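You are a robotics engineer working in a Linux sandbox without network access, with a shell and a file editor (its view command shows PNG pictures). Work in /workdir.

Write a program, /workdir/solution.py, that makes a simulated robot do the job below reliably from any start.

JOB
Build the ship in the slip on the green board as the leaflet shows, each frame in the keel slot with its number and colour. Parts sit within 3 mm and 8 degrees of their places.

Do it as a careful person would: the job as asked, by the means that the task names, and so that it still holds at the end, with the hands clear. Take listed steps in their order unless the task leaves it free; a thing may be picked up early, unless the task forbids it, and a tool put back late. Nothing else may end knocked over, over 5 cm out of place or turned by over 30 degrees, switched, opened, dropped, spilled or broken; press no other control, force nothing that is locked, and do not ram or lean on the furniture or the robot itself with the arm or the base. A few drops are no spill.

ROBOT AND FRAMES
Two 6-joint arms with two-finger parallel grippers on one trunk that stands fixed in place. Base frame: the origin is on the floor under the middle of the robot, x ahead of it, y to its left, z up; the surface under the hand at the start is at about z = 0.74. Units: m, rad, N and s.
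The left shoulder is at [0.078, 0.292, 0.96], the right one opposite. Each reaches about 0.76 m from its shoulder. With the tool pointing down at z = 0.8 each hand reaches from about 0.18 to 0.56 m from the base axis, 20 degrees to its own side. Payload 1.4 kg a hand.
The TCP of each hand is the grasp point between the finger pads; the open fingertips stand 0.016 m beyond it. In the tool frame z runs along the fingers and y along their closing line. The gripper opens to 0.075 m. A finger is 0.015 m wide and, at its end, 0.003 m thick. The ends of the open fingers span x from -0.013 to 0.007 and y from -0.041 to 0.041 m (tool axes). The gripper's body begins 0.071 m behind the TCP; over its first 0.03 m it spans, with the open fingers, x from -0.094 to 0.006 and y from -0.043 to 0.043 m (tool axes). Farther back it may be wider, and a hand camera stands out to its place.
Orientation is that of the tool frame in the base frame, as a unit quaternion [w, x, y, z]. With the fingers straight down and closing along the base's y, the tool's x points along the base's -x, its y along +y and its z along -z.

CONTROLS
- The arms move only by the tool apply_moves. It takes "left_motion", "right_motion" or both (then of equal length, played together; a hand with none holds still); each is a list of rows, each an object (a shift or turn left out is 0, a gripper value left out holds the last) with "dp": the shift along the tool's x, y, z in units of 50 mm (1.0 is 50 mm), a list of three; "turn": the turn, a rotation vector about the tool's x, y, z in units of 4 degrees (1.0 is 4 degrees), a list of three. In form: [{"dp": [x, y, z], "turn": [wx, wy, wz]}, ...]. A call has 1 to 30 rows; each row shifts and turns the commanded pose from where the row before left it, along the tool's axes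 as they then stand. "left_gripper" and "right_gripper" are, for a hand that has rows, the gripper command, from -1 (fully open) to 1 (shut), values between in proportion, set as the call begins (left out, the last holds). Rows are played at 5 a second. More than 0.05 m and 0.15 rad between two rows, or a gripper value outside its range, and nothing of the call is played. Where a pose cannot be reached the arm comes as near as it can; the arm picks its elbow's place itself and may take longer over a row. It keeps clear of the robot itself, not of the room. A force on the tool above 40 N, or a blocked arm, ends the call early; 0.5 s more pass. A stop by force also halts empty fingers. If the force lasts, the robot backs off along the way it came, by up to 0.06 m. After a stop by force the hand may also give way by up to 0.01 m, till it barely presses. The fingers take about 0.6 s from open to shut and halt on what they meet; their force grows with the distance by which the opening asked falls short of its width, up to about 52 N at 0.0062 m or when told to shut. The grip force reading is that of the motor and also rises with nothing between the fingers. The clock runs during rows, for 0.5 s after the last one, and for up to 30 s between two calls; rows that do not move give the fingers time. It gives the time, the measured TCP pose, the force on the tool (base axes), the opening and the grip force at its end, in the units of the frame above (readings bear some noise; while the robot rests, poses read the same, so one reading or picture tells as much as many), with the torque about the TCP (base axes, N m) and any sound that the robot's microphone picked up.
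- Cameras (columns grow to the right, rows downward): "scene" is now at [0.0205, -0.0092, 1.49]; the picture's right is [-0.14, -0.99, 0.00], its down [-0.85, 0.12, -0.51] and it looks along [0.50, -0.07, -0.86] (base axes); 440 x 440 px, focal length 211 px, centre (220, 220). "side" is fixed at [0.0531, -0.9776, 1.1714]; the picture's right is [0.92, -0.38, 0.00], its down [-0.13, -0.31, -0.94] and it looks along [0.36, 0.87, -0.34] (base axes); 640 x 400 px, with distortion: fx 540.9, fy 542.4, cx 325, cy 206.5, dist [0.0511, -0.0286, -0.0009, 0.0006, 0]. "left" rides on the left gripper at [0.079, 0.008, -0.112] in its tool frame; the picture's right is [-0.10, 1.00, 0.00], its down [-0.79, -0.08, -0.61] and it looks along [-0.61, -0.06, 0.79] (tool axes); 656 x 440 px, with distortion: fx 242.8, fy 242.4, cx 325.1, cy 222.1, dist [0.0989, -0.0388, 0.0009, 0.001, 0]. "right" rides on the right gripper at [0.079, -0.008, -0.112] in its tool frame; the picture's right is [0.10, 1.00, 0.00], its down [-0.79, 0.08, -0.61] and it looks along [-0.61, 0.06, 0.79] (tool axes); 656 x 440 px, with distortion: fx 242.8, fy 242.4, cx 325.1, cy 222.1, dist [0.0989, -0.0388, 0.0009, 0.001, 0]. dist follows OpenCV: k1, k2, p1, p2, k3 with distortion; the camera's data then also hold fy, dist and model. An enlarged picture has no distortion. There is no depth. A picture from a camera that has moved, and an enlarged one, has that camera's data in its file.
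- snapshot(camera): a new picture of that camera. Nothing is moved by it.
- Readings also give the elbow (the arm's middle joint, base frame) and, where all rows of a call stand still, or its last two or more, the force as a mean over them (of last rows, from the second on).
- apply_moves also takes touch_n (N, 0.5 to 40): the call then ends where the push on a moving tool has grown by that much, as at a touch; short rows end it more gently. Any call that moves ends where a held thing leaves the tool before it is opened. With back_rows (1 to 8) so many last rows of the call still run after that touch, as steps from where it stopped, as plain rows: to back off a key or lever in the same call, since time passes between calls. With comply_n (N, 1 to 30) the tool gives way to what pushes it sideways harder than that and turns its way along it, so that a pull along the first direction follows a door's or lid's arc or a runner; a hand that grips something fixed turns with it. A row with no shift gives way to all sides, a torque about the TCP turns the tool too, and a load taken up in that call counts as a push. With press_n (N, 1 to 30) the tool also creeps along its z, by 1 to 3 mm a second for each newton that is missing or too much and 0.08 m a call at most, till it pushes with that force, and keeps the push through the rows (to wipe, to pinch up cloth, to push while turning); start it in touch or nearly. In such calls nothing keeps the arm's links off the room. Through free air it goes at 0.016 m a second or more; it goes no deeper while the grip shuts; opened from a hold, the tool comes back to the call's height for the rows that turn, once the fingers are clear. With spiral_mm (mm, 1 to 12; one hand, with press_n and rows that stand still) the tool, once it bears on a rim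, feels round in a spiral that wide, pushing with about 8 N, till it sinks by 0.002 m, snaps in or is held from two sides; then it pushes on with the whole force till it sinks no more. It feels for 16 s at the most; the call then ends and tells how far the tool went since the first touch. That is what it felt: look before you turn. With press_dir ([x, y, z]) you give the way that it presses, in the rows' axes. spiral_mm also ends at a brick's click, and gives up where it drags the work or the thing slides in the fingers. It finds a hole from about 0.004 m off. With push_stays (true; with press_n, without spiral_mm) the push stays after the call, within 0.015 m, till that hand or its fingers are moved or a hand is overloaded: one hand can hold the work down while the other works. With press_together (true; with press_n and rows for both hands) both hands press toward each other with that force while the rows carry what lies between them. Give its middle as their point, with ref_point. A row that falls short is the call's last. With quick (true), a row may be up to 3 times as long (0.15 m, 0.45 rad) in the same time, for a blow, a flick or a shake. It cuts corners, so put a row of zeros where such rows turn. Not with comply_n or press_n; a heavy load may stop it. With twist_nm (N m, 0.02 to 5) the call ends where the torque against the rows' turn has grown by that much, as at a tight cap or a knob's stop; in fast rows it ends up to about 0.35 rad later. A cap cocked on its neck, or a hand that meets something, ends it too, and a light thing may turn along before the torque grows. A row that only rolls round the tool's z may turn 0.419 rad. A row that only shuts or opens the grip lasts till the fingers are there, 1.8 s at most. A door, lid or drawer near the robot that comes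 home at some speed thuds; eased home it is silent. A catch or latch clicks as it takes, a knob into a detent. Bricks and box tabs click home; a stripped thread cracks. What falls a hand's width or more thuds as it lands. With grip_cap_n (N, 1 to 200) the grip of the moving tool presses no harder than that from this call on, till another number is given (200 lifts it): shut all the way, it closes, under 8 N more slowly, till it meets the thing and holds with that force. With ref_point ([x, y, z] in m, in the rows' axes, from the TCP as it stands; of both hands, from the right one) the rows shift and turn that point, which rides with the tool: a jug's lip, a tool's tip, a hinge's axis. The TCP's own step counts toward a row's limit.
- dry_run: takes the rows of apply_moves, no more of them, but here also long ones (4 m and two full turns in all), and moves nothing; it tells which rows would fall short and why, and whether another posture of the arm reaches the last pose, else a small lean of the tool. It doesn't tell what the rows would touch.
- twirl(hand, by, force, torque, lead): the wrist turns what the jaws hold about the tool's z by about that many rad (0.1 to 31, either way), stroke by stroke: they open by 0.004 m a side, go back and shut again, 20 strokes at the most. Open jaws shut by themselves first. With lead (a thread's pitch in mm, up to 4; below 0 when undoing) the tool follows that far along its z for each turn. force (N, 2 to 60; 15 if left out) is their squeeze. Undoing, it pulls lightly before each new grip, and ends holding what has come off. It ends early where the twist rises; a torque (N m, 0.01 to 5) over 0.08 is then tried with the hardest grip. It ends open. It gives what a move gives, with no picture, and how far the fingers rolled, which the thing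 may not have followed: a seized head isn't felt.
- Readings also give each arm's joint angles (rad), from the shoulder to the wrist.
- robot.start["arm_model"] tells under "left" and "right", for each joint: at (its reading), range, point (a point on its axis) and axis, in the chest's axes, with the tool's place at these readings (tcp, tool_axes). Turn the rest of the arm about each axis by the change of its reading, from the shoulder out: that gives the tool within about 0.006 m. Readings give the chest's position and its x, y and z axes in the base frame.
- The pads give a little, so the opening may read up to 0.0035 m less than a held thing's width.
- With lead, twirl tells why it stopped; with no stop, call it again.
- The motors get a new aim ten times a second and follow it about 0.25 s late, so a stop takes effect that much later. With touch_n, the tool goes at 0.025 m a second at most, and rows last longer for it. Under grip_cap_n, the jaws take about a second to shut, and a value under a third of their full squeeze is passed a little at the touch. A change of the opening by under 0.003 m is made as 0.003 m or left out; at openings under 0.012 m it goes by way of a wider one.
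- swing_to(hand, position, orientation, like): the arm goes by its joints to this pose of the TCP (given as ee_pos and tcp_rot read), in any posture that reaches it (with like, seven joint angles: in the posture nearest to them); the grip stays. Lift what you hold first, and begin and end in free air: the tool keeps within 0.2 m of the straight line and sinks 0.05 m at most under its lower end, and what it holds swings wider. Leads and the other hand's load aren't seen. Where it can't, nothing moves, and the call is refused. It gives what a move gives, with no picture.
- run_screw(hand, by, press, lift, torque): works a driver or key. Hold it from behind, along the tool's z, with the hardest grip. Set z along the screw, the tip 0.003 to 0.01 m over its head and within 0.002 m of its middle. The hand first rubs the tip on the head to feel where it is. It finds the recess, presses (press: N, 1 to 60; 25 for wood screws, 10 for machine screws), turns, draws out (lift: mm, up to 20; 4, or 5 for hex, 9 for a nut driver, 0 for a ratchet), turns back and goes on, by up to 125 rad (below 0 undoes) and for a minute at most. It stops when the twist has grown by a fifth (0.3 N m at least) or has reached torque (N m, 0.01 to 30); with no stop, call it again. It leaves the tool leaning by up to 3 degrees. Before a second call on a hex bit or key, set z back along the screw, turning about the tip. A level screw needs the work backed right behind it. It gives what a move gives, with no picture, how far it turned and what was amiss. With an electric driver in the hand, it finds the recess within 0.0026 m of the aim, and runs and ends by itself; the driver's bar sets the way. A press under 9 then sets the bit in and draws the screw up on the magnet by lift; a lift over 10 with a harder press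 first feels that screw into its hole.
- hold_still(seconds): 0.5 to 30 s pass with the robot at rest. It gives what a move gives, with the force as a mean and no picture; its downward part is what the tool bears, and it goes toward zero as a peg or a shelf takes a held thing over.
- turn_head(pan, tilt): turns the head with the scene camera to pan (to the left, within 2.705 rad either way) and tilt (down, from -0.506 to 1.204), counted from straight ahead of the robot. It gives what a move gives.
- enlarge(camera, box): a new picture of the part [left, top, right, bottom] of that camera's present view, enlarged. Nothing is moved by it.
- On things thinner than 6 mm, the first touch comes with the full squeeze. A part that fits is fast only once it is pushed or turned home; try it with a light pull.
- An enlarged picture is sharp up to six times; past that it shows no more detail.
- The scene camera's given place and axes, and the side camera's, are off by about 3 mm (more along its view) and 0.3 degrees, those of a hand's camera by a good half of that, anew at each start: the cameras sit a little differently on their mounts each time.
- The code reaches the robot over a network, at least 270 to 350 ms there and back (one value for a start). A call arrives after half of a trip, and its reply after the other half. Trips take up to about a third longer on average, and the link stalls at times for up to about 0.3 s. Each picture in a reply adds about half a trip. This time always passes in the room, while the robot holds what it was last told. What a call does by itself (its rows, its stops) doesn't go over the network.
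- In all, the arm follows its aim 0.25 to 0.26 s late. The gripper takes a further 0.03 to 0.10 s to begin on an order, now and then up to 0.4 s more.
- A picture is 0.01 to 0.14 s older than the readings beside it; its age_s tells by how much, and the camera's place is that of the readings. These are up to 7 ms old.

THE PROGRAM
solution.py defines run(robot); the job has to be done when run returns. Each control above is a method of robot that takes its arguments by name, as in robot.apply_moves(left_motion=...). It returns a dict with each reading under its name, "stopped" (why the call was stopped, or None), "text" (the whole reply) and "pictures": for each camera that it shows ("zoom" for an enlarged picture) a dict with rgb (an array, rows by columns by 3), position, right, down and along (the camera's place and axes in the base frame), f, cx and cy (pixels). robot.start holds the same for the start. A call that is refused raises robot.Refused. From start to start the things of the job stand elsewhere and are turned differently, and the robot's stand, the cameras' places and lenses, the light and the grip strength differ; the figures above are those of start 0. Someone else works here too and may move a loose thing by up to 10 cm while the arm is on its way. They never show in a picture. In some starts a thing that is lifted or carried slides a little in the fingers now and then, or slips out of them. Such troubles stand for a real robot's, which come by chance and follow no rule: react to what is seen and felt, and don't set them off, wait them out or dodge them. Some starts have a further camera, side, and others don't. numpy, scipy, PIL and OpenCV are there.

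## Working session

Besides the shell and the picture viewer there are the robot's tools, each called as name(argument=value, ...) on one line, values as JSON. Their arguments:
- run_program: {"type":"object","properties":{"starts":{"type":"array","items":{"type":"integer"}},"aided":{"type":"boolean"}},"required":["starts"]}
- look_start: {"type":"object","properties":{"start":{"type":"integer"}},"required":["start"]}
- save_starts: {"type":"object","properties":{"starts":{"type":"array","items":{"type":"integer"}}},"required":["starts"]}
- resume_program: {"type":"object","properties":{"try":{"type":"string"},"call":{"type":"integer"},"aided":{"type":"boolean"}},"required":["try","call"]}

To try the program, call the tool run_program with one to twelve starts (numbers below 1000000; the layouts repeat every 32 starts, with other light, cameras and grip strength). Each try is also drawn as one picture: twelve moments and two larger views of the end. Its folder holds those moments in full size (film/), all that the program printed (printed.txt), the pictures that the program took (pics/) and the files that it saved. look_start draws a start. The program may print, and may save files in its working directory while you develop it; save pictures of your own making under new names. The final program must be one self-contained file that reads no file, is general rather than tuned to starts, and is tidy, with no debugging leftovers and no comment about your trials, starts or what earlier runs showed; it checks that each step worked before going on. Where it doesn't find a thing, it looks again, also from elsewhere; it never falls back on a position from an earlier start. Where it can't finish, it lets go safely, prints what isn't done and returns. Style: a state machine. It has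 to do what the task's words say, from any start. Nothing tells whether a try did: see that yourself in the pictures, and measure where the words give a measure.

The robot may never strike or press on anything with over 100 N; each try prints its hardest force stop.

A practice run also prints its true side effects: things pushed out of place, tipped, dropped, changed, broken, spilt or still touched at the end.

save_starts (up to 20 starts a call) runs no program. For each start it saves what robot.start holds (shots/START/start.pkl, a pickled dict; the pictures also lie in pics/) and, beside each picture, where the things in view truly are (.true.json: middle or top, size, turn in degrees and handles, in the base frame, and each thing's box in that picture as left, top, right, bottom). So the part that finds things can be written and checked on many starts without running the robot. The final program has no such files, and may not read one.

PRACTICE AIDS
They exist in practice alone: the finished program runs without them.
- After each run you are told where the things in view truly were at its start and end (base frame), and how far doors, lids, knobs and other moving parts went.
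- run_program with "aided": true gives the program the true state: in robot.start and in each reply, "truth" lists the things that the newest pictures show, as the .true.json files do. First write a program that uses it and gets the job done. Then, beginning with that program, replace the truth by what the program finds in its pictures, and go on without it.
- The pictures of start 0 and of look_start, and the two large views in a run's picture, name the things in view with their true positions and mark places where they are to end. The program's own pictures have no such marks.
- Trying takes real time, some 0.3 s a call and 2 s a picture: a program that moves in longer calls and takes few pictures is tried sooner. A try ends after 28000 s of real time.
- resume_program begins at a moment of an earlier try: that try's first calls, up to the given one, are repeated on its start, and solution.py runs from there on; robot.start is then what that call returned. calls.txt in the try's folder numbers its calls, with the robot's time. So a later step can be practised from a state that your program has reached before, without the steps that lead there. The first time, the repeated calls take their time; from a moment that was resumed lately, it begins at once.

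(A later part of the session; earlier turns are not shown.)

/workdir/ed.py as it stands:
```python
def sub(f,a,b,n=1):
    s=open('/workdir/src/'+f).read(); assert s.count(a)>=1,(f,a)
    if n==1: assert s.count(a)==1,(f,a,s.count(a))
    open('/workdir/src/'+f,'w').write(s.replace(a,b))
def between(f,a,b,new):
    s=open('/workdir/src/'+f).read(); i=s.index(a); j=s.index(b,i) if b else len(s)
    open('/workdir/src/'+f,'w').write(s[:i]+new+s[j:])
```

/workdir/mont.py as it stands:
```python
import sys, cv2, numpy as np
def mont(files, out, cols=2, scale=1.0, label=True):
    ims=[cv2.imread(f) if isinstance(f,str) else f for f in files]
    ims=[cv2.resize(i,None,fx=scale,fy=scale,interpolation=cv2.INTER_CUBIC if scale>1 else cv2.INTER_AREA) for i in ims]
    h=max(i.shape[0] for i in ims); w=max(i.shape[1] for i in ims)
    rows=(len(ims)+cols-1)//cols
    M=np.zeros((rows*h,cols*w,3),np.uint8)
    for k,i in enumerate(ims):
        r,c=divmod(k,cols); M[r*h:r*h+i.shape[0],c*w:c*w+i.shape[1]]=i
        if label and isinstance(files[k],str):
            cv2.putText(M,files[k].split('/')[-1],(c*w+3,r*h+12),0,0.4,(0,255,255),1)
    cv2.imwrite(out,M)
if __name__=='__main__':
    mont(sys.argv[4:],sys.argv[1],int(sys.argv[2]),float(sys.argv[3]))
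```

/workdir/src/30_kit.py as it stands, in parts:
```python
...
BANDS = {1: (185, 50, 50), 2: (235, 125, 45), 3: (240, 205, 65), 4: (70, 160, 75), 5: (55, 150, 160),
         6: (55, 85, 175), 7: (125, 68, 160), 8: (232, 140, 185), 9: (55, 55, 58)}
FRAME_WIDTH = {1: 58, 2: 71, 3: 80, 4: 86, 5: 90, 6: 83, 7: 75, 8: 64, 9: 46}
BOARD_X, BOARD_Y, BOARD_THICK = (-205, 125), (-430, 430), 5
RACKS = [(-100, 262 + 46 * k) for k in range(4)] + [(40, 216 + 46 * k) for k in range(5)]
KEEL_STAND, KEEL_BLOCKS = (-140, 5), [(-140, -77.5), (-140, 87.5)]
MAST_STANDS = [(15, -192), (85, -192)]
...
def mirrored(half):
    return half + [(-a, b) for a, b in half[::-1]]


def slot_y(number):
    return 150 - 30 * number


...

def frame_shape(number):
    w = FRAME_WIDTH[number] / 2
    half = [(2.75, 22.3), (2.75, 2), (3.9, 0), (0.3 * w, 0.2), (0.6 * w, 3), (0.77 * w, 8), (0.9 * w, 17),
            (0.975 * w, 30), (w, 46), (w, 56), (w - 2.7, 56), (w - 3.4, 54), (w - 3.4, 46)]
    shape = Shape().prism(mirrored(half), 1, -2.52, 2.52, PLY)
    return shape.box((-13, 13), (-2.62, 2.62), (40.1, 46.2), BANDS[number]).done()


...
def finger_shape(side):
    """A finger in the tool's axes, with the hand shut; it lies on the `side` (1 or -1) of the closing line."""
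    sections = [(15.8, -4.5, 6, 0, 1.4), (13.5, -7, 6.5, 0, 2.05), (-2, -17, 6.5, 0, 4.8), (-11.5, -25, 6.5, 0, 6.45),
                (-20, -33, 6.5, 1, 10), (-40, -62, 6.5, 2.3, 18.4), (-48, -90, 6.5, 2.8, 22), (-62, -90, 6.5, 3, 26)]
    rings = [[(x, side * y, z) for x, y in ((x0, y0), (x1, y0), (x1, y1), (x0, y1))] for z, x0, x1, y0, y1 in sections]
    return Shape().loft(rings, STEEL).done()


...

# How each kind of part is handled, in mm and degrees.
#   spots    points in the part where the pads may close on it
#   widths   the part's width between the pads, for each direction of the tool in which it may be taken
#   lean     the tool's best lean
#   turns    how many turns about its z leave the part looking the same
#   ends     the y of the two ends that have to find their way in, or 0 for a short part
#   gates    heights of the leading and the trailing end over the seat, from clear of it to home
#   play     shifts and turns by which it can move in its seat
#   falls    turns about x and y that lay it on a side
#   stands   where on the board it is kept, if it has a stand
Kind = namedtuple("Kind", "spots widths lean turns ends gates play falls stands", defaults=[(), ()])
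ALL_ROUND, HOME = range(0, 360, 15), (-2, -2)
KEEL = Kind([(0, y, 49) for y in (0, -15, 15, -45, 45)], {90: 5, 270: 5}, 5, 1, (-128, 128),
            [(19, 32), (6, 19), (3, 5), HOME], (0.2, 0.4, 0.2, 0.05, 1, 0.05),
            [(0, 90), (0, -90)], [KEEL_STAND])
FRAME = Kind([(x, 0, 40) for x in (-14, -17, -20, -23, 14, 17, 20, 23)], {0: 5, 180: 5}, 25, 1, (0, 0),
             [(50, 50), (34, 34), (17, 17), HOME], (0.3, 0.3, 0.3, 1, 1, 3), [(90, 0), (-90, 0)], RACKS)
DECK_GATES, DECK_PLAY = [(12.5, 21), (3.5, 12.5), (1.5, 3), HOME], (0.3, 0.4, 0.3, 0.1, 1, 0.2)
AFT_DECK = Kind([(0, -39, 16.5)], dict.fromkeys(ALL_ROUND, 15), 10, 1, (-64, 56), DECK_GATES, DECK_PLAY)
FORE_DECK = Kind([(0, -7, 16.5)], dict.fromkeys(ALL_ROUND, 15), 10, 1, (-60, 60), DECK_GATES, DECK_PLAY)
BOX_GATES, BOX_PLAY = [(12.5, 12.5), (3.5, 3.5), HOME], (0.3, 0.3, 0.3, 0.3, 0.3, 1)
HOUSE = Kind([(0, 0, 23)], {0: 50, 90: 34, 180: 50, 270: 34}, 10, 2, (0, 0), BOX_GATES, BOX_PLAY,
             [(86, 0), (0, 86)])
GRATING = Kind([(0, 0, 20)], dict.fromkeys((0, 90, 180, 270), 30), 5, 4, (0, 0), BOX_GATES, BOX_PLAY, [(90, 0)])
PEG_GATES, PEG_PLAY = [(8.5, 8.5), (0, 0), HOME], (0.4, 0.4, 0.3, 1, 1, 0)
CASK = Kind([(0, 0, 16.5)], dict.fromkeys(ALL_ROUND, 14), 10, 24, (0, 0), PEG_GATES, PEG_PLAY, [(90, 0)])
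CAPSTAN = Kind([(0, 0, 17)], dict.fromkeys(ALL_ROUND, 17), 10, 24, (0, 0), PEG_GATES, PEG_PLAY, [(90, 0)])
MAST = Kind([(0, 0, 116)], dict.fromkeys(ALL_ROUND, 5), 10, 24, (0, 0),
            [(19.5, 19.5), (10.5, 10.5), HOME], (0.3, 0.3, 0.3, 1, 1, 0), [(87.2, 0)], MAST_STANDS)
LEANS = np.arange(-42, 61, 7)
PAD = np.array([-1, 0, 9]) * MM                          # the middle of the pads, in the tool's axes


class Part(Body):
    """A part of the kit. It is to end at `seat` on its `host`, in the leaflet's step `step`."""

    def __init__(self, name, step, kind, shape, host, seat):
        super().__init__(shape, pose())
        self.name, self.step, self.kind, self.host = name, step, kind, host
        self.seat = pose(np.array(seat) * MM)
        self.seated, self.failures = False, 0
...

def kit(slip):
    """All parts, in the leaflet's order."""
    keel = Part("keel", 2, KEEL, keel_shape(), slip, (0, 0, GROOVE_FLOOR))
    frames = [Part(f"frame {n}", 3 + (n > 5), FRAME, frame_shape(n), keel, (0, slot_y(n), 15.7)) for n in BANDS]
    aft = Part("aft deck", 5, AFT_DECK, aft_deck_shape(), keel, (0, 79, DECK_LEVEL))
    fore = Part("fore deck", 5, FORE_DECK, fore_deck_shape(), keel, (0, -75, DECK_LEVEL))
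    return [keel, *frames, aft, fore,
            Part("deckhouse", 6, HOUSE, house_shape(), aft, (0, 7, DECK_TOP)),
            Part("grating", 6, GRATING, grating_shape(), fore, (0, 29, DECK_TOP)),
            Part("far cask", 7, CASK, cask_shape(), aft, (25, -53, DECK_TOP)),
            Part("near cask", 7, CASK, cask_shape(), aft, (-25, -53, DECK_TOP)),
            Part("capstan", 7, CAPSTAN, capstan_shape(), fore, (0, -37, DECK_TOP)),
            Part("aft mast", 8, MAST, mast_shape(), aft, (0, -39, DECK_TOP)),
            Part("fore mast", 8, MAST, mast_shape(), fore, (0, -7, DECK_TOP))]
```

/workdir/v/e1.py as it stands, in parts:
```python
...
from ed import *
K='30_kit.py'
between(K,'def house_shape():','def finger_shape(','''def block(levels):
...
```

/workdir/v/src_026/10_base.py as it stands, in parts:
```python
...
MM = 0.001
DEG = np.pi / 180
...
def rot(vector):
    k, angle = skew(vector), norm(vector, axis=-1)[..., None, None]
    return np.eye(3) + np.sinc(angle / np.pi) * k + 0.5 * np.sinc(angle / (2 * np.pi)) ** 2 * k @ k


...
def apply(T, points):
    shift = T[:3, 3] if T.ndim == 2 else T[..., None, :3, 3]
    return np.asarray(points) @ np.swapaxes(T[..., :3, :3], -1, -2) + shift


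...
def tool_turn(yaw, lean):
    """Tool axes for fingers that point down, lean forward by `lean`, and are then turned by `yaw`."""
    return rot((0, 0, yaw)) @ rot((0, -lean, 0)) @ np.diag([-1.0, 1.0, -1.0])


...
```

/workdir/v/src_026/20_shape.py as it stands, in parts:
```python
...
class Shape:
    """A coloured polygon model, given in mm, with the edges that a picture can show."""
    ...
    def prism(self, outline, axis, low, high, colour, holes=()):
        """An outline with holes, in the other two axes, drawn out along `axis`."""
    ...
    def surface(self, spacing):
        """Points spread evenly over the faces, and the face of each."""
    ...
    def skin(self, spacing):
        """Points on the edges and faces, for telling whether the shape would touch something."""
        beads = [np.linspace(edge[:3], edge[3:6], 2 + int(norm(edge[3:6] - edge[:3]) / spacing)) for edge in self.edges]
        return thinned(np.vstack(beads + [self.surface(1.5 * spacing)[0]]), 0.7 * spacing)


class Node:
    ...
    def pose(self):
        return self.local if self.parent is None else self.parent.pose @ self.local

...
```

```bash
cd /workdir && python3 - <<'E'
from ed import *
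sub('30_kit.py','FRAME_WIDTH = {1: 58, 2: 71, 3: 80, 4: 86, 5: 90, 6: 83, 7: 75, 8: 64, 9: 46}\n','FRAME_WIDTH = {1: 58, 2: 71, 3: 80, 4: 86, 5: 90, 6: 83, 7: 75, 8: 64, 9: 46}\nFRAME_FULLNESS = {1: 0, 2: 0.15, 3: 0.42, 4: 0.68, 5: 1, 6: 0.91, 7: 0.66, 8: 0.43, 9: 0.35}\n')
between('30_kit.py','def frame_shape(number):','    shape = Shape().prism(mirrored(half), 1','''def frame_shape(number):
    w, fullness = FRAME_WIDTH[number] / 2, FRAME_FULLNESS[number]
    lean = np.array([(0.427 * w, 1.48), (0.688 * w, 8.99), (0.859 * w, 18.13), (0.964 * w, 28.1), (w, 38.2)])
    full = np.array([(0.601 * w, 1.34), (0.794 * w, 6.23), (0.911 * w, 14.63), (0.978 * w, 25.64), (w, 37.8)])
    half = [(2.75, 22.3), (2.75, 2), (3.9, 0), *(lean + fullness * (full - lean)),
            (w, 56), (w - 2.7, 56), (w - 3.4, 54), (w - 3.4, 46)]
''')
E
for r in 027_start1 026_start6 026_start4; do echo == $r; awk '/^\[/{p=($0 ~ /work_in (aft|fore) deck/)} /plan (aft|fore) deck/{print} p&&/gate/{print}' runs/$r/log.txt | sed 's/ \+/ /g; s/ F .*//' | cut -c1-150; done
```

```text
== 027_start1
 plan aft deck right cost 23.3 spot [ 0. -39. 16.5] lean 49 to board/slip [ 35. -310.2 0. ]
 gate 6 f453 [-0.7 0.6 6.5][-0.2 0.7 6.7] r[-0.1 -0.3 0.2] aim [-1. 0.2 -1. 0.2] d [-0.6 0. -0.6]
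 gate -2 f454 [-2. -0.3 0.1][-1.4 -0.3 0.1] r[-0. -0.1 0.3] aim [-1. 0.2 -1. 0.2] d [-0.7 -0.6 -1.7]
 plan aft deck right cost 4.4 spot [ 0. -39. 16.5] lean 28 to keel [ 0. 79. 61.8]
 gate 12.5 f463 [-1.5 0.5 12.9][-1.2 0.3 21.2] r[ 3.9 0.2 -0.2] aim [-0.8 -0.5 -0.8 -0.5] d [ 0.2 -0.7 -0.1]
 gate 3.5 f464 [-0.3 -0. 9. ][-0.9 -0.4 18.5] r[ 4.6 -3.2 0.2] aim [-0.8 -0.5 -0.8 -0.5] d [-3.1 -0.5 -5.3]
 gate 3.5 f465 [ 0.1 -0.2 1.7][-0.7 -0.5 10.4] r[4.2 1.3 0.4] aim [-0.8 -0.5 -0.8 -0.5] d [-0.4 -1.1 1.5]
 gate 1.5 f466 [ 0.1 -0.3 4.2][ 0.2 -0.4 9. ] r[ 2.3 -1.1 -0.1] aim [-0.8 -0.5 -0.8 -0.5] d [-2.5 -0.8 -3.7]
 gate 1.5 f467 [ 0.3 -0.3 5.1][ 0.4 -0.4 9.1] r[ 1.9 -0.6 -0.1] aim [-0.8 -0.5 -0.8 -0.5] d [-2.4 -1.2 -3.3]
 gate 1.5 f468 [ 0.1 -0.4 4.8][ 0.2 -0.4 9.1] r[ 2.1 0. -0. ] aim [-0.9 -0.4 -1. -0.4] d [-1.6 -0.1 -4.2]
 gate 1.5 f469 [ 0.2 -0.2 4.6][ 0.2 -0.3 9.1] r[ 2.2 -0.1 0. ] aim [-0.9 -0.4 -1. -0.4] d [-2.7 -1.1 -3.5]
 gate 1.5 f470 [ 0. -0.3 1.2][ 0.2 -0.4 3.3] r[ 1. 0.1 -0.1] aim [-1. -0.4 -1. -0.3] d [-1.1 -0.4 0.2]
 gate -2 f471 [-0. -0.4 0.4][-0. -0.4 1.8] r[ 0.7 -0.5 -0. ] aim [-1. -0.4 -1. -0.3] d [-1.7 0.1 -2.5]
 plan fore deck right cost 5.4 spot [ 0. -7. 16.5] lean 28 to keel [ 0. -75. 61.8]
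 gate 12.5 f479 [-1. -0.6 9.8][-1.1 -0.9 18.2] r[4. 0.3 0.1] aim [-0.9 -0.3 -0.9 -0.3] d [-0.2 0.3 1.8]
 gate 3.5 f480 [-0.8 -0.6 9.1][-0.7 -0.8 16.3] r[ 3.4 -0.7 -0.1] aim [-0.9 -0.3 -0.9 -0.3] d [-0.4 0.4 -4.5]
 gate 3.5 f481 [-0.2 -0.7 9.2][ 0. -0.9 17.4] r[ 3.9 -0.6 -0.1] aim [-0.9 -0.3 -0.9 -0.3] d [-2.3 -0.4 -5.8]
 gate 3.5 f482 [ 0.8 -0.3 9.5][ 1. -0.7 18.2] r[ 4.2 -0.4 -0.1] aim [-0.8 -0.1 -0.9 0. ] d [-1.6 0.1 -4.8]
 gate 3.5 f483 [ 1. -0.4 9.3][ 1.1 -0.7 17.7] r[ 4. -0.8 -0.1] aim [-0.8 -0.1 -0.9 0. ] d [-3.7 -0.2 -6.1]
 gate 3.5 f484 [ 1.4 -0.8 9.4][ 1.2 -1.1 17.2] r[ 3.8 -0.3 0.1] aim [-1.3 0. -1.4 0.2] d [-1.9 0.4 -5. ]
 gate 3.5 f485 [ 0.4 -0.3 9.1][ 0.4 -0.5 15.6] r[ 3.1 -0.9 -0. ] aim [-1.7 0.2 -1.7 0.5] d [-2.4 0.4 -4.7]
 gate 3.5 f486 [ 0.2 -0.3 9.4][-0.1 -0.6 18.6] r[ 4.4 -0.9 0.1] aim [-1.7 0.2 -1.7 0.5] d [-3.5 0.4 -5.6]
 gate 3.5 f487 [ 0.1 -0.5 9.3][-0. -0.8 17.9] r[ 4.1 -0.5 0.1] aim [-1.4 0.2 -1.3 0.5] d [-1.4 -0.6 -5.2]
 gate 3.5 f488 [ 0.4 -0.7 9.1][ 0.2 -1. 17.9] r[ 4.2 -1.1 0. ] aim [-1.4 0.2 -1.3 0.5] d [-3.3 0.1 -6.1]
 gate 3.5 f489 [-0.1 0.7 9.5][-0.2 0.5 17.3] r[ 3.7 -0.4 0. ] aim [-1.4 0.6 -1.3 1. ] d [-1.9 0.6 -4.9]
 gate 3.5 f490 [-0.2 0.6 9.4][ 0. 0.3 17.3] r[ 3.8 -0.9 -0.1] aim [-1.4 0.6 -1.3 1. ] d [-3.2 -0.6 -5.8]
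 gate 3.5 f491 [ 0.1 -1.7 9.3][ 0.8 -1.9 16.9] r[ 3.6 -0.9 -0.3] aim [-1.9 -0.4 -1.8 -0. ] d [-2.6 0.6 -5.2]
 gate 3.5 f492 [ 0.7 -0.4 9.4][ 0.9 -0.7 17.4] r[ 3.8 -0.2 -0.1] aim [-1.1 0.3 -1.4 0.7] d [-1.9 0.5 -5.3]
 gate 3.5 f493 [ 0.8 -0.7 9.3][ 0.7 -1.1 18.6] r[ 4.5 -0.8 0. ] aim [-1.1 0.3 -1.4 0.7] d [-3.1 0.5 -5.5]
 gate 3.5 f494 [2. 0.1 9.7][ 2. -0.1 16.1] r[ 3. -0.9 -0. ] aim [-0.8 0.4 -0.9 0.8] d [-3.3 -0.2 -5. ]
 gate 3.5 f495 [ 0.1 -0.1 2.9][-0. -0.5 12.2] r[4.5 1.2 0.1] aim [-1.9 0.9 -2. 1.2] d [ 0.2 1.2 -0.4]
 gate 1.5 f496 [ 0.2 -0.2 0.1][ 0.1 -0.3 2.2] r[ 1. -0.5 0. ] aim [-1.9 0.9 -2. 1.2] d [-1.6 -0.2 1. ]
== 026_start6
 plan aft deck right cost 8.1 spot [ 0. -39. 16.5] lean 28 to keel [ 0. 79. 61.3]
 gate 12.5 f151 [ 0.5 0.2 11.1][-1. 0.5 19.2] r[-3.8 1.5 -0.8] aim [-0.6 -0.4 -0.6 -0.4] d [ 0.9 -0.5 1.9]
 gate 3.5 f152 [1.3 1.1 9.8][-1.1 1.2 15.1] r[-2.6 -1.1 -1.1] aim [-0.6 -0.4 -0.6 -0.4] d [-1.7 -2.1 -4.2]
 gate 3.5 f153 [0.1 2.6 9.4][ 1.3 2.8 16.5] r[-3.4 -0. 0.6] aim [-1.1 -0.9 -0.1 -0.9] d [-2.8 -1.4 -4.1]
 gate 3.5 f154 [-0.1 -0.2 2.8][ 0.2 0.1 10.9] r[-3.9 0.8 0.1] aim [-1. -1.8 -0.8 -1.9] d [-0.2 -0.7 0.9]
 gate 1.5 f155 [-0.5 0.4 7.6][0.2 0.4 9.7] r[-1. -1.5 0.3] aim [-1. -1.8 -0.8 -1.9] d [-1.9 -1.9 -6.1]
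 gate 3.5 f156 [2.7 0.3 9.7][ 2.4 0.5 16.7] r[-3.3 -0.2 -0.1] aim [-0.7 -1.5 -0.8 -1.6] d [-1.4 -2.9 -4.2]
 gate 3.5 f157 [-0.1 2.7 9.3][ 0.1 2.9 15.7] r[-3. 0.3 0.1] aim [-1.7 -1.3 -1.7 -1.4] d [-2.2 -2.6 -4.3]
 gate 3.5 f158 [2. 0.9 9.8][ 1.7 1.1 16.9] r[-3.4 -0.3 -0.1] aim [-1.3 -2.1 -1.4 -2.3] d [-3.8 -1.1 -4.1]
 gate 3.5 f159 [ 1.5 -1.1 9.9][ 1.3 -0.9 17.4] r[-3.6 0.6 -0.1] aim [-1.9 -2. -1.8 -2.2] d [-2.4 -0.8 -5.3]
 gate 3.5 f160 [ 0.2 -0.3 6.1][ 0.3 0. 14.4] r[-4. 0.6 0. ] aim [-2.1 -1.1 -2. -1.3] d [-1.1 -0.4 -2.3]
 gate 1.5 f161 [0. 0. 7.9][0.5 0. 9.9] r[-1. -2.1 0.2] aim [-2.1 -1.1 -2. -1.3] d [-3.5 -1.4 -5.8]
 gate 3.5 f162 [-0. -0.3 4.2][-0.1 -0. 12.5] r[-3.9 1. -0.1] aim [-1.7 -0.9 -1.7 -1. ] d [-0.6 -0.1 -1.3]
 gate 1.5 f163 [-0.1 0.3 0.6][-0.2 0.3 1.8] r[-0.6 0. -0.1] aim [-1.7 -0.9 -1.7 -1. ] d [-1.5 -1.4 1.1]
 gate -2 f164 [-0.5 0.3 0.7][-0.1 0.3 0.7] r[ 0. -0.4 0.2] aim [-1.7 -0.9 -1.7 -1. ] d [-1.8 -1.2 -2.4]
 plan fore deck right cost 1.9 spot [ 0. -7. 16.5] lean 7 to keel [ 0. -75. 61.3]
 gate 12.5 f171 [-1.1 -0.4 11.4][-0.8 -0.6 19.4] r[ 3.8 0.1 -0.1] aim [-0.6 -0.3 -0.6 -0.3] d [ 0.3 -0.5 0.6]
 gate 3.5 f172 [-0.8 0.2 9.6][ 2. 0. 15.6] r[ 2.8 -1.2 -1.4] aim [-0.6 -0.3 -0.6 -0.3] d [-2.8 -0.1 -4.2]
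 gate 3.5 f173 [ 1.4 -0.6 9.9][ 2. -0.8 17.1] r[ 3.4 1.2 -0.3] aim [-0.3 -0.4 -1.4 -0.3] d [-1.3 -0. -5.5]
 gate 3.5 f174 [-1.5 -1.1 9.3][-0.8 -1.2 13.5] r[ 2. -1.8 -0.3] aim [-1. -0.1 -2. 0. ] d [-2.6 0.2 -3.8]
 gate 3.5 f175 [ 3.1 -0.4 10. ][ 2.8 -0.7 18.1] r[3.9 0.2 0.2] aim [-0.3 0.3 -1.3 0.4] d [-2.8 0.9 -5.6]
 gate 3.5 f176 [ 1.4 -1.4 9.9][ 1.1 -1.6 17.2] r[3.5 0. 0.1] aim [-1.6 0.3 -2.2 0.5] d [-2.2 0.6 -5.7]
 gate 3.5 f177 [-0.5 0.3 3.2][-0.7 -0. 11.7] r[4. 1. 0.1] aim [-1.9 0.7 -2.2 0.9] d [-0.2 0.7 0.2]
 gate 1.5 f178 [-0.2 0.1 3.2][-0.7 -0.1 9.6] r[ 3.1 -3.1 0.1] aim [-1.9 0.7 -2.2 0.9] d [-3.2 -0.2 -3.4]
 gate 1.5 f179 [-0.3 -0.2 1. ][-0.4 -0.2 4.4] r[1.6 0.1 0. ] aim [-1.9 0.7 -2.2 0.9] d [-2.4 0.4 -3.3]
 gate -2 f180 [0.1 0.4 0.7][-0.6 0.4 1.5] r[ 0.4 -0. 0.3] aim [-1.9 0.7 -2.2 0.9] d [-2.6 1.5 -2.9]
== 026_start4
 plan aft deck right cost 17.7 spot [ 0. -39. 16.5] lean 35 to board/slip [ -84.8 -205.2 0. ]
 gate 6 f154 [-0.8 1. 5. ][-1. 0.8 5.5] r[-0.2 0.2 -0.2] aim [-0.7 0.1 -0.7 0.1] d [ 0.2 -0. 0.3]
 gate -2 f155 [-0.2 0.4 -0.2][-1.1 -0.4 0. ] r[-0.1 0.1 -0.6] aim [-0.7 0.1 -0.7 0.1] d [ 0.3 0.4 -1.4]
 plan aft deck right cost 2.1 spot [ 0. -39. 16.5] lean -0 to keel [ 0. 79. 61.3]
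 gate 12.5 f162 [-1.2 -0.3 11.5][-1.2 0. 20.6] r[-4.3 0.3 -0. ] aim [-0.6 -0.3 -0.6 -0.3] d [0.4 0.4 0.5]
 gate 3.5 f163 [-0. 0.4 10.2][-2.9 0.5 15.5] r[-2.5 -1.5 -1.4] aim [-0.6 -0.3 -0.6 -0.3] d [-0.9 -0.1 -3.6]
 gate 3.5 f164 [ 1.1 -0. 10.1][ 0.5 0. 14.3] r[-2. 0.4 -0.3] aim [-0.6 -0.5 0.5 -0.5] d [-0.8 0.4 -3. ]
 gate 3.5 f165 [ 1.3 -0.1 9.8][ 0.8 -0.1 11.2] r[-0.6 1.1 -0.3] aim [-0.6 -0.5 0.5 -0.5] d [-1.6 -1.8 -3.3]
 gate 3.5 f166 [0.4 1. 9.9][ 2. 1.1 15.3] r[-2.6 1.5 0.7] aim [-1.1 -0.4 -0.1 -0.4] d [-0.7 0.6 -3.3]
 gate 3.5 f167 [-0.9 -0.2 10. ][-1.2 -0.1 14.3] r[-2.1 -1. -0.1] aim [-1.2 -0.8 -1.1 -0.9] d [-1.9 -0.3 -3.1]
 gate 3.5 f168 [ 3.7 -0.1 10. ][ 3.1 -0. 14.9] r[-2.3 0. -0.3] aim [-0.6 -0.6 -0.4 -0.7] d [-2.5 -1. -3. ]
 gate 3.5 f169 [-0.8 1.7 9.9][-0.4 1.8 15.2] r[-2.5 -0.2 0.2] aim [-2.1 -0.4 -1.7 -0.5] d [-2.4 -0.6 -3.8]
 gate 3.5 f170 [ 0.1 -0.3 4.2][ 0.3 -0. 12.7] r[-4.1 0.9 0.1] aim [-1.4 -1.1 -1.3 -1.2] d [-0.4 0.1 -0.2]
 gate 1.5 f171 [-0.4 0.1 8.3][0.5 0.1 9.8] r[-0.7 -0.7 0.4] aim [-1.4 -1.1 -1.3 -1.2] d [-2.3 -1.2 -6.5]
 gate 3.5 f172 [ 0.4 -0.8 9.9][ 0.2 -0.8 14. ] r[-2. 1. -0.1] aim [-1. -0.9 -1.3 -1. ] d [-0.7 0.3 -3. ]
 gate 3.5 f173 [ 0.5 -0.8 9.7][-0.2 -0.8 10.6] r[-0.4 1.5 -0.3] aim [-1. -0.9 -1.3 -1. ] d [-1.6 -0.8 -2.9]
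 gate 3.5 f174 [-0.8 0.3 6.4][-0.4 0.4 12.4] r[-2.8 1.4 0.2] aim [-1.1 -0.4 -1. -0.5] d [ 0.2 0.9 -0.2]
 gate 1.5 f175 [0. 0.4 0.8][-0.3 0.4 1.4] r[-0.3 -0.4 -0.1] aim [-1.1 -0.4 -1. -0.5] d [-1.9 0. 0.8]
 plan fore deck right cost 1.6 spot [ 0. -7. 16.5] lean 7 to keel [ 0. -75. 61.3]
 gate 12.5 f184 [-0.2 0.5 11.6][-0.4 0.8 19.8] r[-3.9 -0. -0.1] aim [-0.7 -0.1 -0.7 -0.1] d [-0.3 -0.1 0.7]
 gate 3.5 f185 [-0.7 0.2 3.9][-0.6 0.5 12.3] r[-4. -0.3 0. ] aim [-0.7 -0.1 -0.7 -0.1] d [-0.3 -0.5 -0. ]
 gate 1.5 f186 [-0.5 0.3 1. ][-0.2 0.3 2.4] r[-0.6 -0. 0.1] aim [-0.7 -0.1 -0.7 -0.1] d [0. 0.3 0.1]
 gate -2 f187 [-0.1 -0.3 0.4][ 0.4 -0.3 0.4] r[-0. -0.5 0.2] aim [-0.7 -0.1 -0.7 -0.1] d [-1.3 -0.3 -2.1]
```

```bash
cd /workdir && ls runs/027_start1 | grep -v '^[fwh][0-9]' ; grep TRUTH runs/027_start1/log.txt | cut -c1-150; ls runs/ | tail -20; tail -5 runs/027_start1/printed.txt
```

```text
calls.txt
film
film.png
log.txt
looks.pkl
moves.pkl
pics
printed.txt
solution.py
   TRUTH plywood keel [0.52, -0.051, 0.797] [0.759, 0.835] -90.0 0 mine [518.6 -52.9 797. ]
   TRUTH number one frame [0.413, 0.319, 0.773] [0.745, 0.801] -90.0 1 mine [414.6 316.8 772.9]
   TRUTH number one frame [0.521, 0.085, 0.803] [0.775, 0.831] -90.0 0 mine [518.4  82.9 803.2]
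   TRUTH number two frame [0.521, 0.055, 0.803] [0.775, 0.831] -90.0 0 mine [518.6  53.1 802.8]
   TRUTH number three frame [0.521, 0.025, 0.803] [0.775, 0.831] -90.0 0 mine [520.8  22.5 801.9]
   TRUTH number four frame [0.521, -0.005, 0.803] [0.775, 0.831] -90.0 0 mine [517.7  -7.2 803.4]
   TRUTH number five frame [0.521, -0.035, 0.803] [0.775, 0.831] -90.0 0 mine [518.7 -37.5 802.7]
   TRUTH number six frame [0.424, 0.227, 0.773] [0.745, 0.801] -90.0 0 mine [420.9 224.8 773.1]
   TRUTH number six frame [0.423, 0.227, 0.773] [0.745, 0.801] -90.0 0 mine [420.5 224.8 773.1]
   TRUTH number six frame [0.523, -0.065, 0.803] [0.775, 0.831] -91.0 0 mine [517.7 -67.5 803.2]
   TRUTH number seven frame [0.523, -0.095, 0.803] [0.775, 0.831] -90.0 0 mine [518.7 -97.4 802.7]
   TRUTH number eight frame [0.523, -0.125, 0.803] [0.775, 0.831] -90.0 0 mine [ 517.2 -127.5  802.7]
   TRUTH number nine frame [0.346, 0.001, 0.773] [0.745, 0.801] -45.0 1 mine [344.2  -2.2 772.9]
   TRUTH number nine frame [0.522, -0.156, 0.803] [0.775, 0.831] -90.0 0 mine [ 516.1 -157.6  804.1]
   TRUTH aft deck [0.554, -0.346, 0.755] [0.745, 0.765] -89.0 0 mine [ 551.9 -347.8  754.9]
   TRUTH aft deck [0.526, 0.044, 0.831] [0.82, 0.842] -90.0 2 mine [522.4  42.  831.1]
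   TRUTH fore deck [0.523, -0.112, 0.831] [0.821, 0.841] -90.0 0 mine [ 521.3 -113.8  830.6]
   TRUTH white deckhouse [0.524, 0.049, 0.839] [0.825, 0.854] -90.0 0 mine [519.9  48.2 839.2]
   TRUTH cargo grating [0.523, -0.083, 0.835] [0.825, 0.846] 0.0 0 mine [520.3 -84.7 835.2]
   TRUTH water cask [0.551, -0.01, 0.834] [0.824, 0.844] -152.0 2 mine [546.7 -11.4 834.5]
   TRUTH number four frame [0.523, -0.006, 0.803] [0.775, 0.831] -90.0 0 mine [493.7 -11.4 835. ]
   TRUTH brass capstan [0.522, -0.148, 0.836] [0.825, 0.847] 148.0 0 mine [ 517.8 -150.4  835.9]
   TRUTH water cask [0.548, -0.01, 0.835] [0.825, 0.845] -152.0 0 mine [520.7   1.9 895.2]
   TRUTH fore deck [0.523, -0.113, 0.831] [0.821, 0.841] -90.0 0 mine [ 518.6 -120.4  894.7]
025_start0
025_start1
025_start6
026_start0
026_start1
026_start4
026_start6
027_start1
027_start10
027_start11
027_start3
027_start5
027_start7
027_start8
027_start9
028_start0
028_start8
029_start0
029_start4
029_start6
work_in: the frame 6 does not go in
work_in: the frame 6 does not go in
work_in: the frame 6 does not go in
work_in: the frame 6 does not go in
The ship is built.
```

View /workdir/runs/027_start1/film.png

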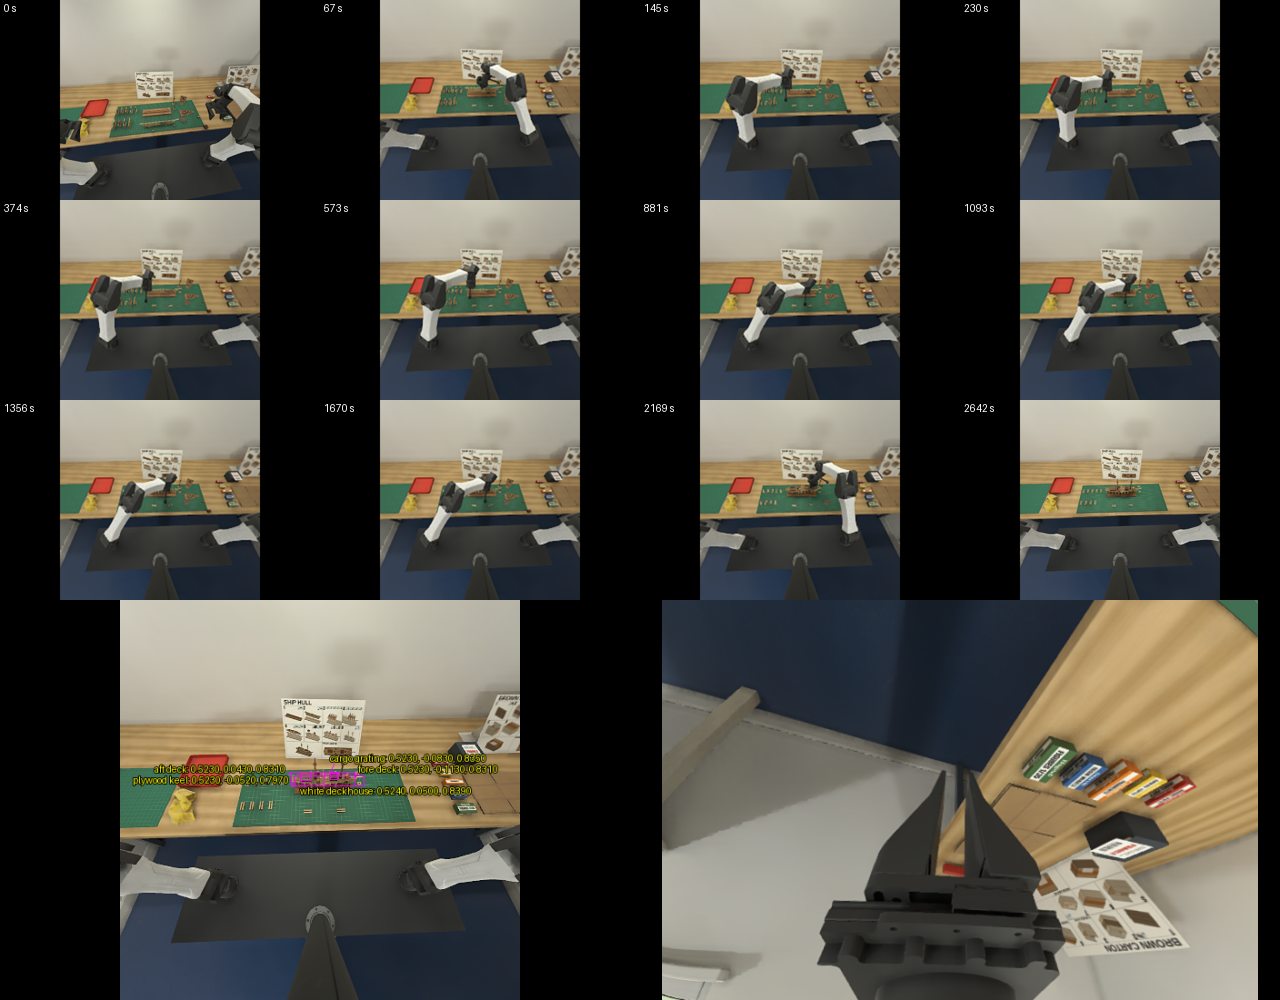

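```bash
cd /workdir && cat t33.py dev.py; tail -22 runs/027_start8/log.txt | cut -c1-220; grep -n "plan " runs/027_start8/log.txt
```

```text
from dev import *
class R: pass
def world(k):
    W=Workbench(None); B,P=pickle.load(open(f'v/surv{k}.pkl','rb')); W.board.local=B
    for p in W.parts:
        T,p.merit=P[p.name]
        if p.kind is CASK and T[0,2]>.5: T=T@turned_about(p.shape.middle,(np.pi,0,0))
        p.put(T,W.board)
    r=R(); r.start=pickle.load(open(f'shots/{k}/start.pkl','rb')); return W,[Arm(r,h) for h in HANDS]
def desc(pl):
    lean=np.degrees(np.arcsin(-pl.grip[2,0])); return f"{pl.arm.hand[0].upper()}{pl.cost:.0f}/{lean:.0f}"
if __name__=='__main__':
  for k in map(int,sys.argv[1:]):
    W,arms=world(k); out=[]; t0=time.time(); fetched=[]
    while True:
        p=hemmed_in(W,arms)
        if not p or p in fetched: break
        try:
            pl=make_plan(W,arms,p,True); p.put(pl.place.host.pose@pl.place.local,pl.place.host); out.append(f'[early {p.name} {desc(pl)} to {p.pose[:3,3]} {p.pose[:3,2]}]')
        except Trouble: out.append(f'[early {p.name} FAIL]')
        fetched.append(p)
    out.append(f'{time.time()-t0:.0f}s')
    for p in W.parts:
        s=p.name.replace('frame ','f')+':'
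        try:
            if not p.found: raise Trouble
            for n in range(3):
                pl=make_plan(W,arms,p); s+=desc(pl)
                p.put(pl.place.host.pose@pl.place.local,pl.place.host)
                if pl.place.host is p.host: break
                s+='>' if pl.place.gates is BOARD_GATES else '>>'
        except Trouble as e: s+='FAIL'; p.put(p.host.pose@p.seat,p.host)
        p.merit=2; p.seated=True; out.append(s)
    print(k,f'{time.time()-t0:.0f}s',' '.join(out),flush=True)
import glob, json, pickle, sys, time, os
exec(compile(''.join(open(f).read() for f in sorted(glob.glob('/workdir/src/[0-8]*.py'))),'lib','exec'))
from mont import mont
np.set_printoptions(precision=2,suppress=True,linewidth=200)
def loadpic(f):
    d=json.load(open(f.replace('.png','.json'))); d['rgb']=cv2.imread(f)[:,:,::-1].copy()
    if 'dist' in d:
        K=np.array([[d['f'],0,d['cx']-.5],[0,d['fy'],d['cy']-.5],[0,0,1]]); K2=K.copy(); K2[1,1]=d['f']
        d['rgb']=cv2.undistort(d['rgb'],K,np.array(d['dist']),None,K2)
    return d
def overlay(view,fit,s=1.0,crop=None):
    im=cv2.resize(np.clip(view.rgb,0,255).astype(np.uint8)[:,:,::-1],None,fx=s,fy=s,interpolation=cv2.INTER_CUBIC)
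    for m in fit.marks:
        if m.view is not view: continue
        for p,a in zip(view.project(apply(m.body.pose,m.own)),m.agreement()):
            c=(0,0,255) if a<0.4 else ((255,255,0) if m.printed else (255,0,0))
            x,y=np.rint((p+.5)*s-.5).astype(int); im[max(y,0):y+2,max(x,0):x+2]=c
    if crop: im=im[int(crop[1]*s):int(crop[3]*s),int(crop[0]*s):int(crop[2]*s)]
    return im
def drawn(view,bodies):
    d=Drawing(view,bodies); return np.clip(d.colours[d.face]*view.gain,0,255).astype(np.uint8)[:,:,::-1]
def plot(Y,w=600,h=230):
    Y=np.array(Y); im=np.full((h,w,3),255,np.uint8); lo,hi=Y.min(),Y.max(); f=lambda v:(h-10-(v-lo)/(hi-lo)*(h-20))
    st=10**np.floor(np.log10(hi-lo)); st/=2 if (hi-lo)/st<3 else 1
    for v in np.arange(np.ceil(lo/st)*st,hi,st): cv2.line(im,(0,int(f(v))),(w,int(f(v))),(220,)*3); cv2.putText(im,f'{v:.1f}',(0,int(f(v))),0,.4,(0,0,0))
    for y,c in zip(Y.T,[(0,0,255),(0,160,0),(255,0,0),(0,160,255),(200,0,200),(0,0,0)]):
        cv2.polylines(im,[np.c_[np.linspace(30,w-5,len(y)),f(y)].astype(np.int32)],False,c,1,cv2.LINE_AA)
    return im
      gate -2 f408 [-0.6  0.3  0.6][-0.9  0.3  1.8] r[ 0.6 -0.9  0.2] aim [-0.7 -0.7 -0.7 -0.6] d [-1.7 -0.7 -2.5] F [-1.2  0.2  1.9] w 13.9
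[861 t=1916 real=4286 cpu=209] release aft deck
[864 t=1923 real=4299 cpu=209] check aft deck
   f409 v1 tool[-0.9  1.3  0.8][-0.   0.2 -0.1] st 0.70/598 | keel 0.10/27 [ 0.5 -1.4 -0.1][0.  2.4 0. ] | aft deck 0.70/336 [-0.8  0.4  0.2][ 0.  -2.4  0.1]
   TRUTH aft deck [0.423, -0.057, 0.831] [0.821, 0.841] -90.0 0 mine [428.3 -58.4 830.6]
[865 t=1923 real=4301 cpu=209] choose aft deck
   EXC Trouble('no grip brings the fore deck to its place')
[865 t=1923 real=4301 cpu=209] recover fore deck
[867 t=1928 real=4305 cpu=209] choose fore deck
   EXC Trouble('no grip brings the fore deck to its place')
[867 t=1928 real=4306 cpu=210] recover fore deck
[869 t=1932 real=4309 cpu=210] choose fore deck
   EXC Trouble('no grip brings the fore deck to its place')
[869 t=1932 real=4309 cpu=210] recover fore deck
[871 t=1936 real=4312 cpu=210] choose fore deck
   EXC Trouble('no grip brings the fore deck to its place')
[871 t=1936 real=4313 cpu=210] recover fore deck
[873 t=1940 real=4316 cpu=210] choose fore deck
   EXC Trouble('no grip brings the fore deck to its place')
[873 t=1940 real=4316 cpu=211] recover fore deck
[875 t=1945 real=4320 cpu=211] choose fore deck
[875 t=1945 real=4320 cpu=211] finish fore deck
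5:   plan keel right cost 2.0 spot [ 0.  0. 49.] lean 7 to board/slip [ 0.  0. 14.]
11:   plan keel right cost 1.3 spot [ 0.  0. 49.] lean 7 to board/slip [ 0.  0. 14.]
43:   plan frame 1 left cost 4.3 spot [23.  0. 40.] lean 21 to keel [  0.  120.   15.7]
49:   plan frame 1 left cost 3.6 spot [23.  0. 40.] lean 21 to keel [  0.  120.   15.7]
80:   plan frame 2 left cost 1.8 spot [-20.   0.  40.] lean 28 to keel [ 0.  90.  15.7]
116:   plan frame 3 left cost 4.4 spot [23.  0. 40.] lean 28 to keel [ 0.  60.  15.7]
146:   plan frame 4 left cost 2.0 spot [-20.   0.  40.] lean 35 to keel [ 0.  30.  15.7]
216:   plan frame 5 left cost 14.7 spot [-14.   0.  40.] lean 7 to board/slip [-100.  262.   -0.]
240:   plan frame 5 right cost 4.4 spot [23.  0. 40.] lean 21 to keel [ 0.   0.  15.7]
469:   plan frame 5 right cost 1.9 spot [-23.   0.  40.] lean 28 to keel [ 0.   0.  15.7]
497:   plan frame 6 right cost 2.5 spot [-20.   0.  40.] lean 42 to keel [  0.  -30.   15.7]
698:   plan frame 6 right cost 1.9 spot [-23.   0.  40.] lean 28 to keel [  0.  -30.   15.7]
724:   plan frame 7 right cost 5.5 spot [23.  0. 40.] lean 28 to keel [  0.  -60.   15.7]
774:   plan frame 8 left cost 12.8 spot [-14.   0.  40.] lean 28 to board/slip [ 40. 262.  -0.]
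800:   plan frame 8 right cost 3.2 spot [-20.   0.  40.] lean 42 to keel [  0.  -90.   15.7]
830:   plan frame 9 right cost 2.6 spot [-17.   0.  40.] lean 35 to keel [   0.  -120.    15.7]
860:   plan aft deck right cost 2.2 spot [  0.  -39.   16.5] lean -0 to keel [ 0.  79.  61.8]
```

```bash
cd /workdir && rm -rf v/src_029 && cp -r src v/src_029 && python3 - <<'E'
from ed import *
between('30_kit.py','# How each kind of part is handled','def kit(slip):','''# How each kind of part is handled, in mm and degrees.
#   spots    points in the part where the pads may close on it
#   widths   the part's width between the pads, for each direction of the tool in which it may be taken
#   lean     the tool's best lean
#   turns    how many turns about its z leave the part looking the same
#   ends     the y of the two ends that have to find their way in, or 0 for a short part
#   gates    heights of the leading and the trailing end over the seat, from clear of it to home
#   caught   the height under which the seat guides the part by itself
#   play     shifts and turns by which it can move in its seat
#   falls    turns about x and y that lay it on a side, each with its width along that axis where it is then taken
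#   catches  points at which the fingertips can take it when it lies on a side
#   stands   where on the board it is kept, if it has a stand
Kind = namedtuple("Kind", "spots widths lean turns ends gates caught play falls catches stands", defaults=[{}, (), ()])
ALL_ROUND, HOME = dict.fromkeys(range(0, 360, 15), 15), (-2, -2)
KEEL = Kind([(0, y, 49) for y in (0, -15, 15, -45, 45)], {90: 5, 270: 5}, 5, 1, (-128, 128),
            [(19, 32), (6, 19), (3, 5), HOME], 8, (0.2, 0.4, 0.2, 0.05, 1, 0.05),
            {(0, 90): 9.6, (0, -90): 9.6}, [(0, y, z) for z in (67.5, 69.5, 71.5) for y in (-15, 15)], [KEEL_STAND])
DECK_WAY = [(12.5, 21), (3.5, 12.5), (1.5, 3), HOME], 6, (0.3, 0.4, 0.3, 0.1, 1, 0.2)
AFT_DECK = Kind([(0, -39, 16.5)], ALL_ROUND, 10, 1, (-64, 56), *DECK_WAY)
FORE_DECK = Kind([(0, -7, 16.5)], ALL_ROUND, 10, 1, (-60, 60), *DECK_WAY)
BOX_WAY = [(12.5, 12.5), (3.5, 3.5), HOME], 6, (0.3, 0.3, 0.3, 0.3, 0.3, 1)
HOUSE = Kind([(0, 0, 23)], {0: 50, 90: 34}, 10, 2, (0, 0), *BOX_WAY, {(86, 0): 34, (0, 86): 50}, [(0, 0, 20)])
GRATING = Kind([(0, 0, 20)], {0: 30}, 5, 4, (0, 0), *BOX_WAY, {(90, 0): 30}, [(0, 0, 16)])
PEG_WAY = [(8.5, 8.5), (0, 0), HOME], 2.5, (0.4, 0.4, 0.3, 1, 1, 0)
CASK = Kind([(0, 0, 16.5)], {0: 14}, 10, 24, (0, 0), *PEG_WAY, {(90, 0): 14}, [(0, 0, 11), (0, 0, 13)])
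CAPSTAN = Kind([(0, 0, 17)], {0: 17}, 10, 24, (0, 0), *PEG_WAY, {(90, 0): 17}, [(0, 0, 17)])
MAST = Kind([(0, 0, 116)], {0: 5}, 10, 24, (0, 0), [(19.5, 19.5), (10.5, 10.5), HOME], 11, (0.3, 0.3, 0.3, 1, 1, 0),
            {(87.2, 0): 5}, [(0, 0, 114)], MAST_STANDS)
LEANS, LOW_LEANS = np.arange(-42, 61, 7), (-32, -26, -12, 0, 15, 30, 37, 43, 48)
PAD = np.array([-1, 0, 9]) * MM                          # the middle of the pads, in the tool's axes
FINGERTIP = finger_shape(1).points * (1, 0, 1)


def frame_kind(number):
    w = FRAME_WIDTH[number] / 2
    spots = [(side * x, 0, 40) for x in (14, 17, 20, 23) for side in (-1, 1) if x < w - 4]
    horns = [(side * (w - 1.7), 0, z) for z in (52.5, 54.5, 56.5) for side in (-1, 1)]
    return Kind(spots, {0: 5, 180: 5}, 25, 1, (0, 0), [(50, 50), (34, 34), (17, 17), HOME], 16,
                (0.3, 0.3, 0.3, 1, 1, 3), {(90, 0): 3.4, (-90, 0): 3.4}, horns, RACKS)


class Part(Body):
    """A part of the kit. It is to end at `seat` on its `host`, in the leaflet's step `step`."""

    def __init__(self, name, step, kind, shape, host, seat):
        super().__init__(shape, pose())
        self.name, self.step, self.kind, self.host = name, step, kind, host
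        self.seat = pose(np.array(seat) * MM)
        self.seated, self.failures = False, 0
        self.astray = False                 # it was dropped or moved, and may lie anyhow on top of other things
        self.merit = 0                      # how well the pictures bear out where it is thought to be
        self.unsearched = []                # spots on the board where a hand's camera is still to look for it
        self.skin = shape.skin(0.006)
        self.surface, self.faces = shape.surface(norm(shape.high - shape.low) / 28)
        self.round, self.long, self.is_frame = kind.turns > 4, any(kind.ends), kind.stands is RACKS
        self.size = norm((shape.high - shape.low)[:2])
        self.falls = np.array([(0, 0, 0)] + [(*fall, 0) for fall in kind.falls]) * DEG
        self.rests = self.resting(self.falls)
        self.spins = pose(turn=rot(np.outer(np.arange(kind.turns) * 2 * np.pi / kind.turns, (0, 0, 1))))
        grips, self.widths, self.dislikes, self.grip_rests = map(np.array, zip(*self.standing_grips(), *self.low_grips()))
        self.grips = self.spins[:, None] @ grips        # for each grip, all the twins that the part's symmetry gives

    def resting(self, turns):
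        """Poses on a level floor, for the part turned by so much."""
        tipped, shape = rot(turns), self.shape
        lowest = (shape.points @ tipped[:, 2].T).min(0)
        return pose(-(tipped @ shape.middle) * (1, 1, 0) - np.outer(lowest, (0, 0, 1)), tipped)

    def standing_grips(self):
        """Yields the grips for the upright part: the tool's pose, the width, how bad it is, and the rest it is for."""
        spots = np.array(self.kind.spots) * MM
        for spot, (yaw, width), lean in itertools.product(spots, self.kind.widths.items(), LEANS):
            dislike = ((lean - self.kind.lean) / 20) ** 2 + (norm(spot) - norm(spots[0])) / 0.01
            yield pose(spot, tool_turn(yaw * DEG, lean * DEG)) @ pose(-PAD), width * MM, abs(dislike), 0

    def low_grips(self):
        """The same for the part on a side: the fingers close along the axis of its fall, with their tips low."""
        catches = np.reshape(self.kind.catches, (-1, 3)) * MM
        for rest, (fall, width) in enumerate(self.kind.falls.items(), 1):
            yaws = np.arctan2(fall[1], fall[0]) + np.array([-0.5, 0.5]) * np.pi
            for catch, yaw, lean, lift in itertools.product(catches, yaws, LOW_LEANS, (0, 0.0015)):
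                turn = tool_turn(yaw, lean * DEG)
                tips = FINGERTIP @ turn.T
                tip = np.r_[tips[tips[:, 2] < tips[:, 2].min() + 0.0005, :2].mean(0), tips[:, 2].min()]
                x, y, z = apply(self.rests[rest], catch)
                grip = inv(self.rests[rest]) @ pose((x, y, max(z - 0.006, 0.0013) + lift) - tip, turn)
                yield grip, width * MM, 5 + 1500 * (catch[2] - catches[0, 2]) + 4500 * lift, rest

    @property
    def found(self):
        return bool(self.merit > 0)

    @property
    def rest(self):
        """Which of its rests the part is nearest to; 0 is upright."""
        return np.argmax((self.rests[:, None] @ self.spins)[..., 2, :3].dot(self.pose[2, :3]).max(1))

    def leeway(self, shift, turn, pivot, axes=np.eye(3)):
        """Like the plain leeway, but without the spin of a round part, which no picture shows."""
        return leeway(shift, turn, pivot, axes) * np.r_[1, 1, 1, 1, 1, not self.round][:, None]

    def play(self):
        play = np.array(self.kind.play)
        return leeway(play[:3] * MM, play[3:] * DEG)

    def ends(self, grips):
        """The leading and the trailing end for each grip: the end on the camera's side leads."""
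        ends = np.outer(self.kind.ends, (0, MM, 0))
        return np.where(grips[..., 1:2, :1] < 0, ends, ends[::-1])


''')
sub('30_kit.py','''            dislike = ((lean - self.kind.lean) / 20) ** 2 + (norm(spot) - norm(spots[0])) / 0.01
            yield pose(spot, tool_turn(yaw * DEG, lean * DEG)) @ pose(-PAD), width * MM, abs(dislike), 0''','''            dislike = ((lean - self.kind.lean) / 20) ** 2 + norm(np.abs(spot) - np.abs(spots[0])) / 0.03
            yield pose(spot, tool_turn(yaw * DEG, lean * DEG)) @ pose(-PAD), width * MM, dislike, 0''')
sub('30_kit.py','''    frames = [Part(f"frame {n}", 3 + (n > 5), FRAME, frame_shape(n), keel, (0, slot_y(n), 15.7)) for n in BANDS]''','''    frames = [Part(f"frame {n}", 3 + (n > 5), frame_kind(n), frame_shape(n), keel, (0, slot_y(n), 15.7)) for n in BANDS]''')
E
grep -n "\.step\b\|nearest_twin\|twins(\|FRAME\b\|\.spots" src/*.py dbg.py
```

```text
src/30_kit.py:208:        self.name, self.step, self.kind, self.host = name, step, kind, host
src/30_kit.py:232:        spots = np.array(self.kind.spots) * MM
src/70_plan.py:49:    spots = norm(part.spots - part.spots[0], axis=1)[:, None, None] / 0.03
src/70_plan.py:65:    if part.kind is FRAME:
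src/70_plan.py:134:        place = Place(part.host, part.twins(part.seat)[twin], part.kind.gates)
src/80_build.py:177:            part.local, part.seated = part.local if part.kind is FRAME else part.seat, True
dbg.py:41:                if B.part.kind not in (FRAME, KEEL) and 0: pickle.dump((_n[0], B.robot.calls, B.part.name, views[0].f, views[0].centre, views[0].gain, views[0].camera.pose, cv2.imencode('.jpg', np.clip(views[0].rgb, 0, 255).astype(np.uint8), [1, 95])[1], {**{p.name: p.pose for p in B.bench.known_parts()}, 'board': B.bench.board.pose, 'f0': arm.fingers[0].pose, 'f1': arm.fingers[1].pose}, B.anchor is not None), _looks); _looks.flush()
```

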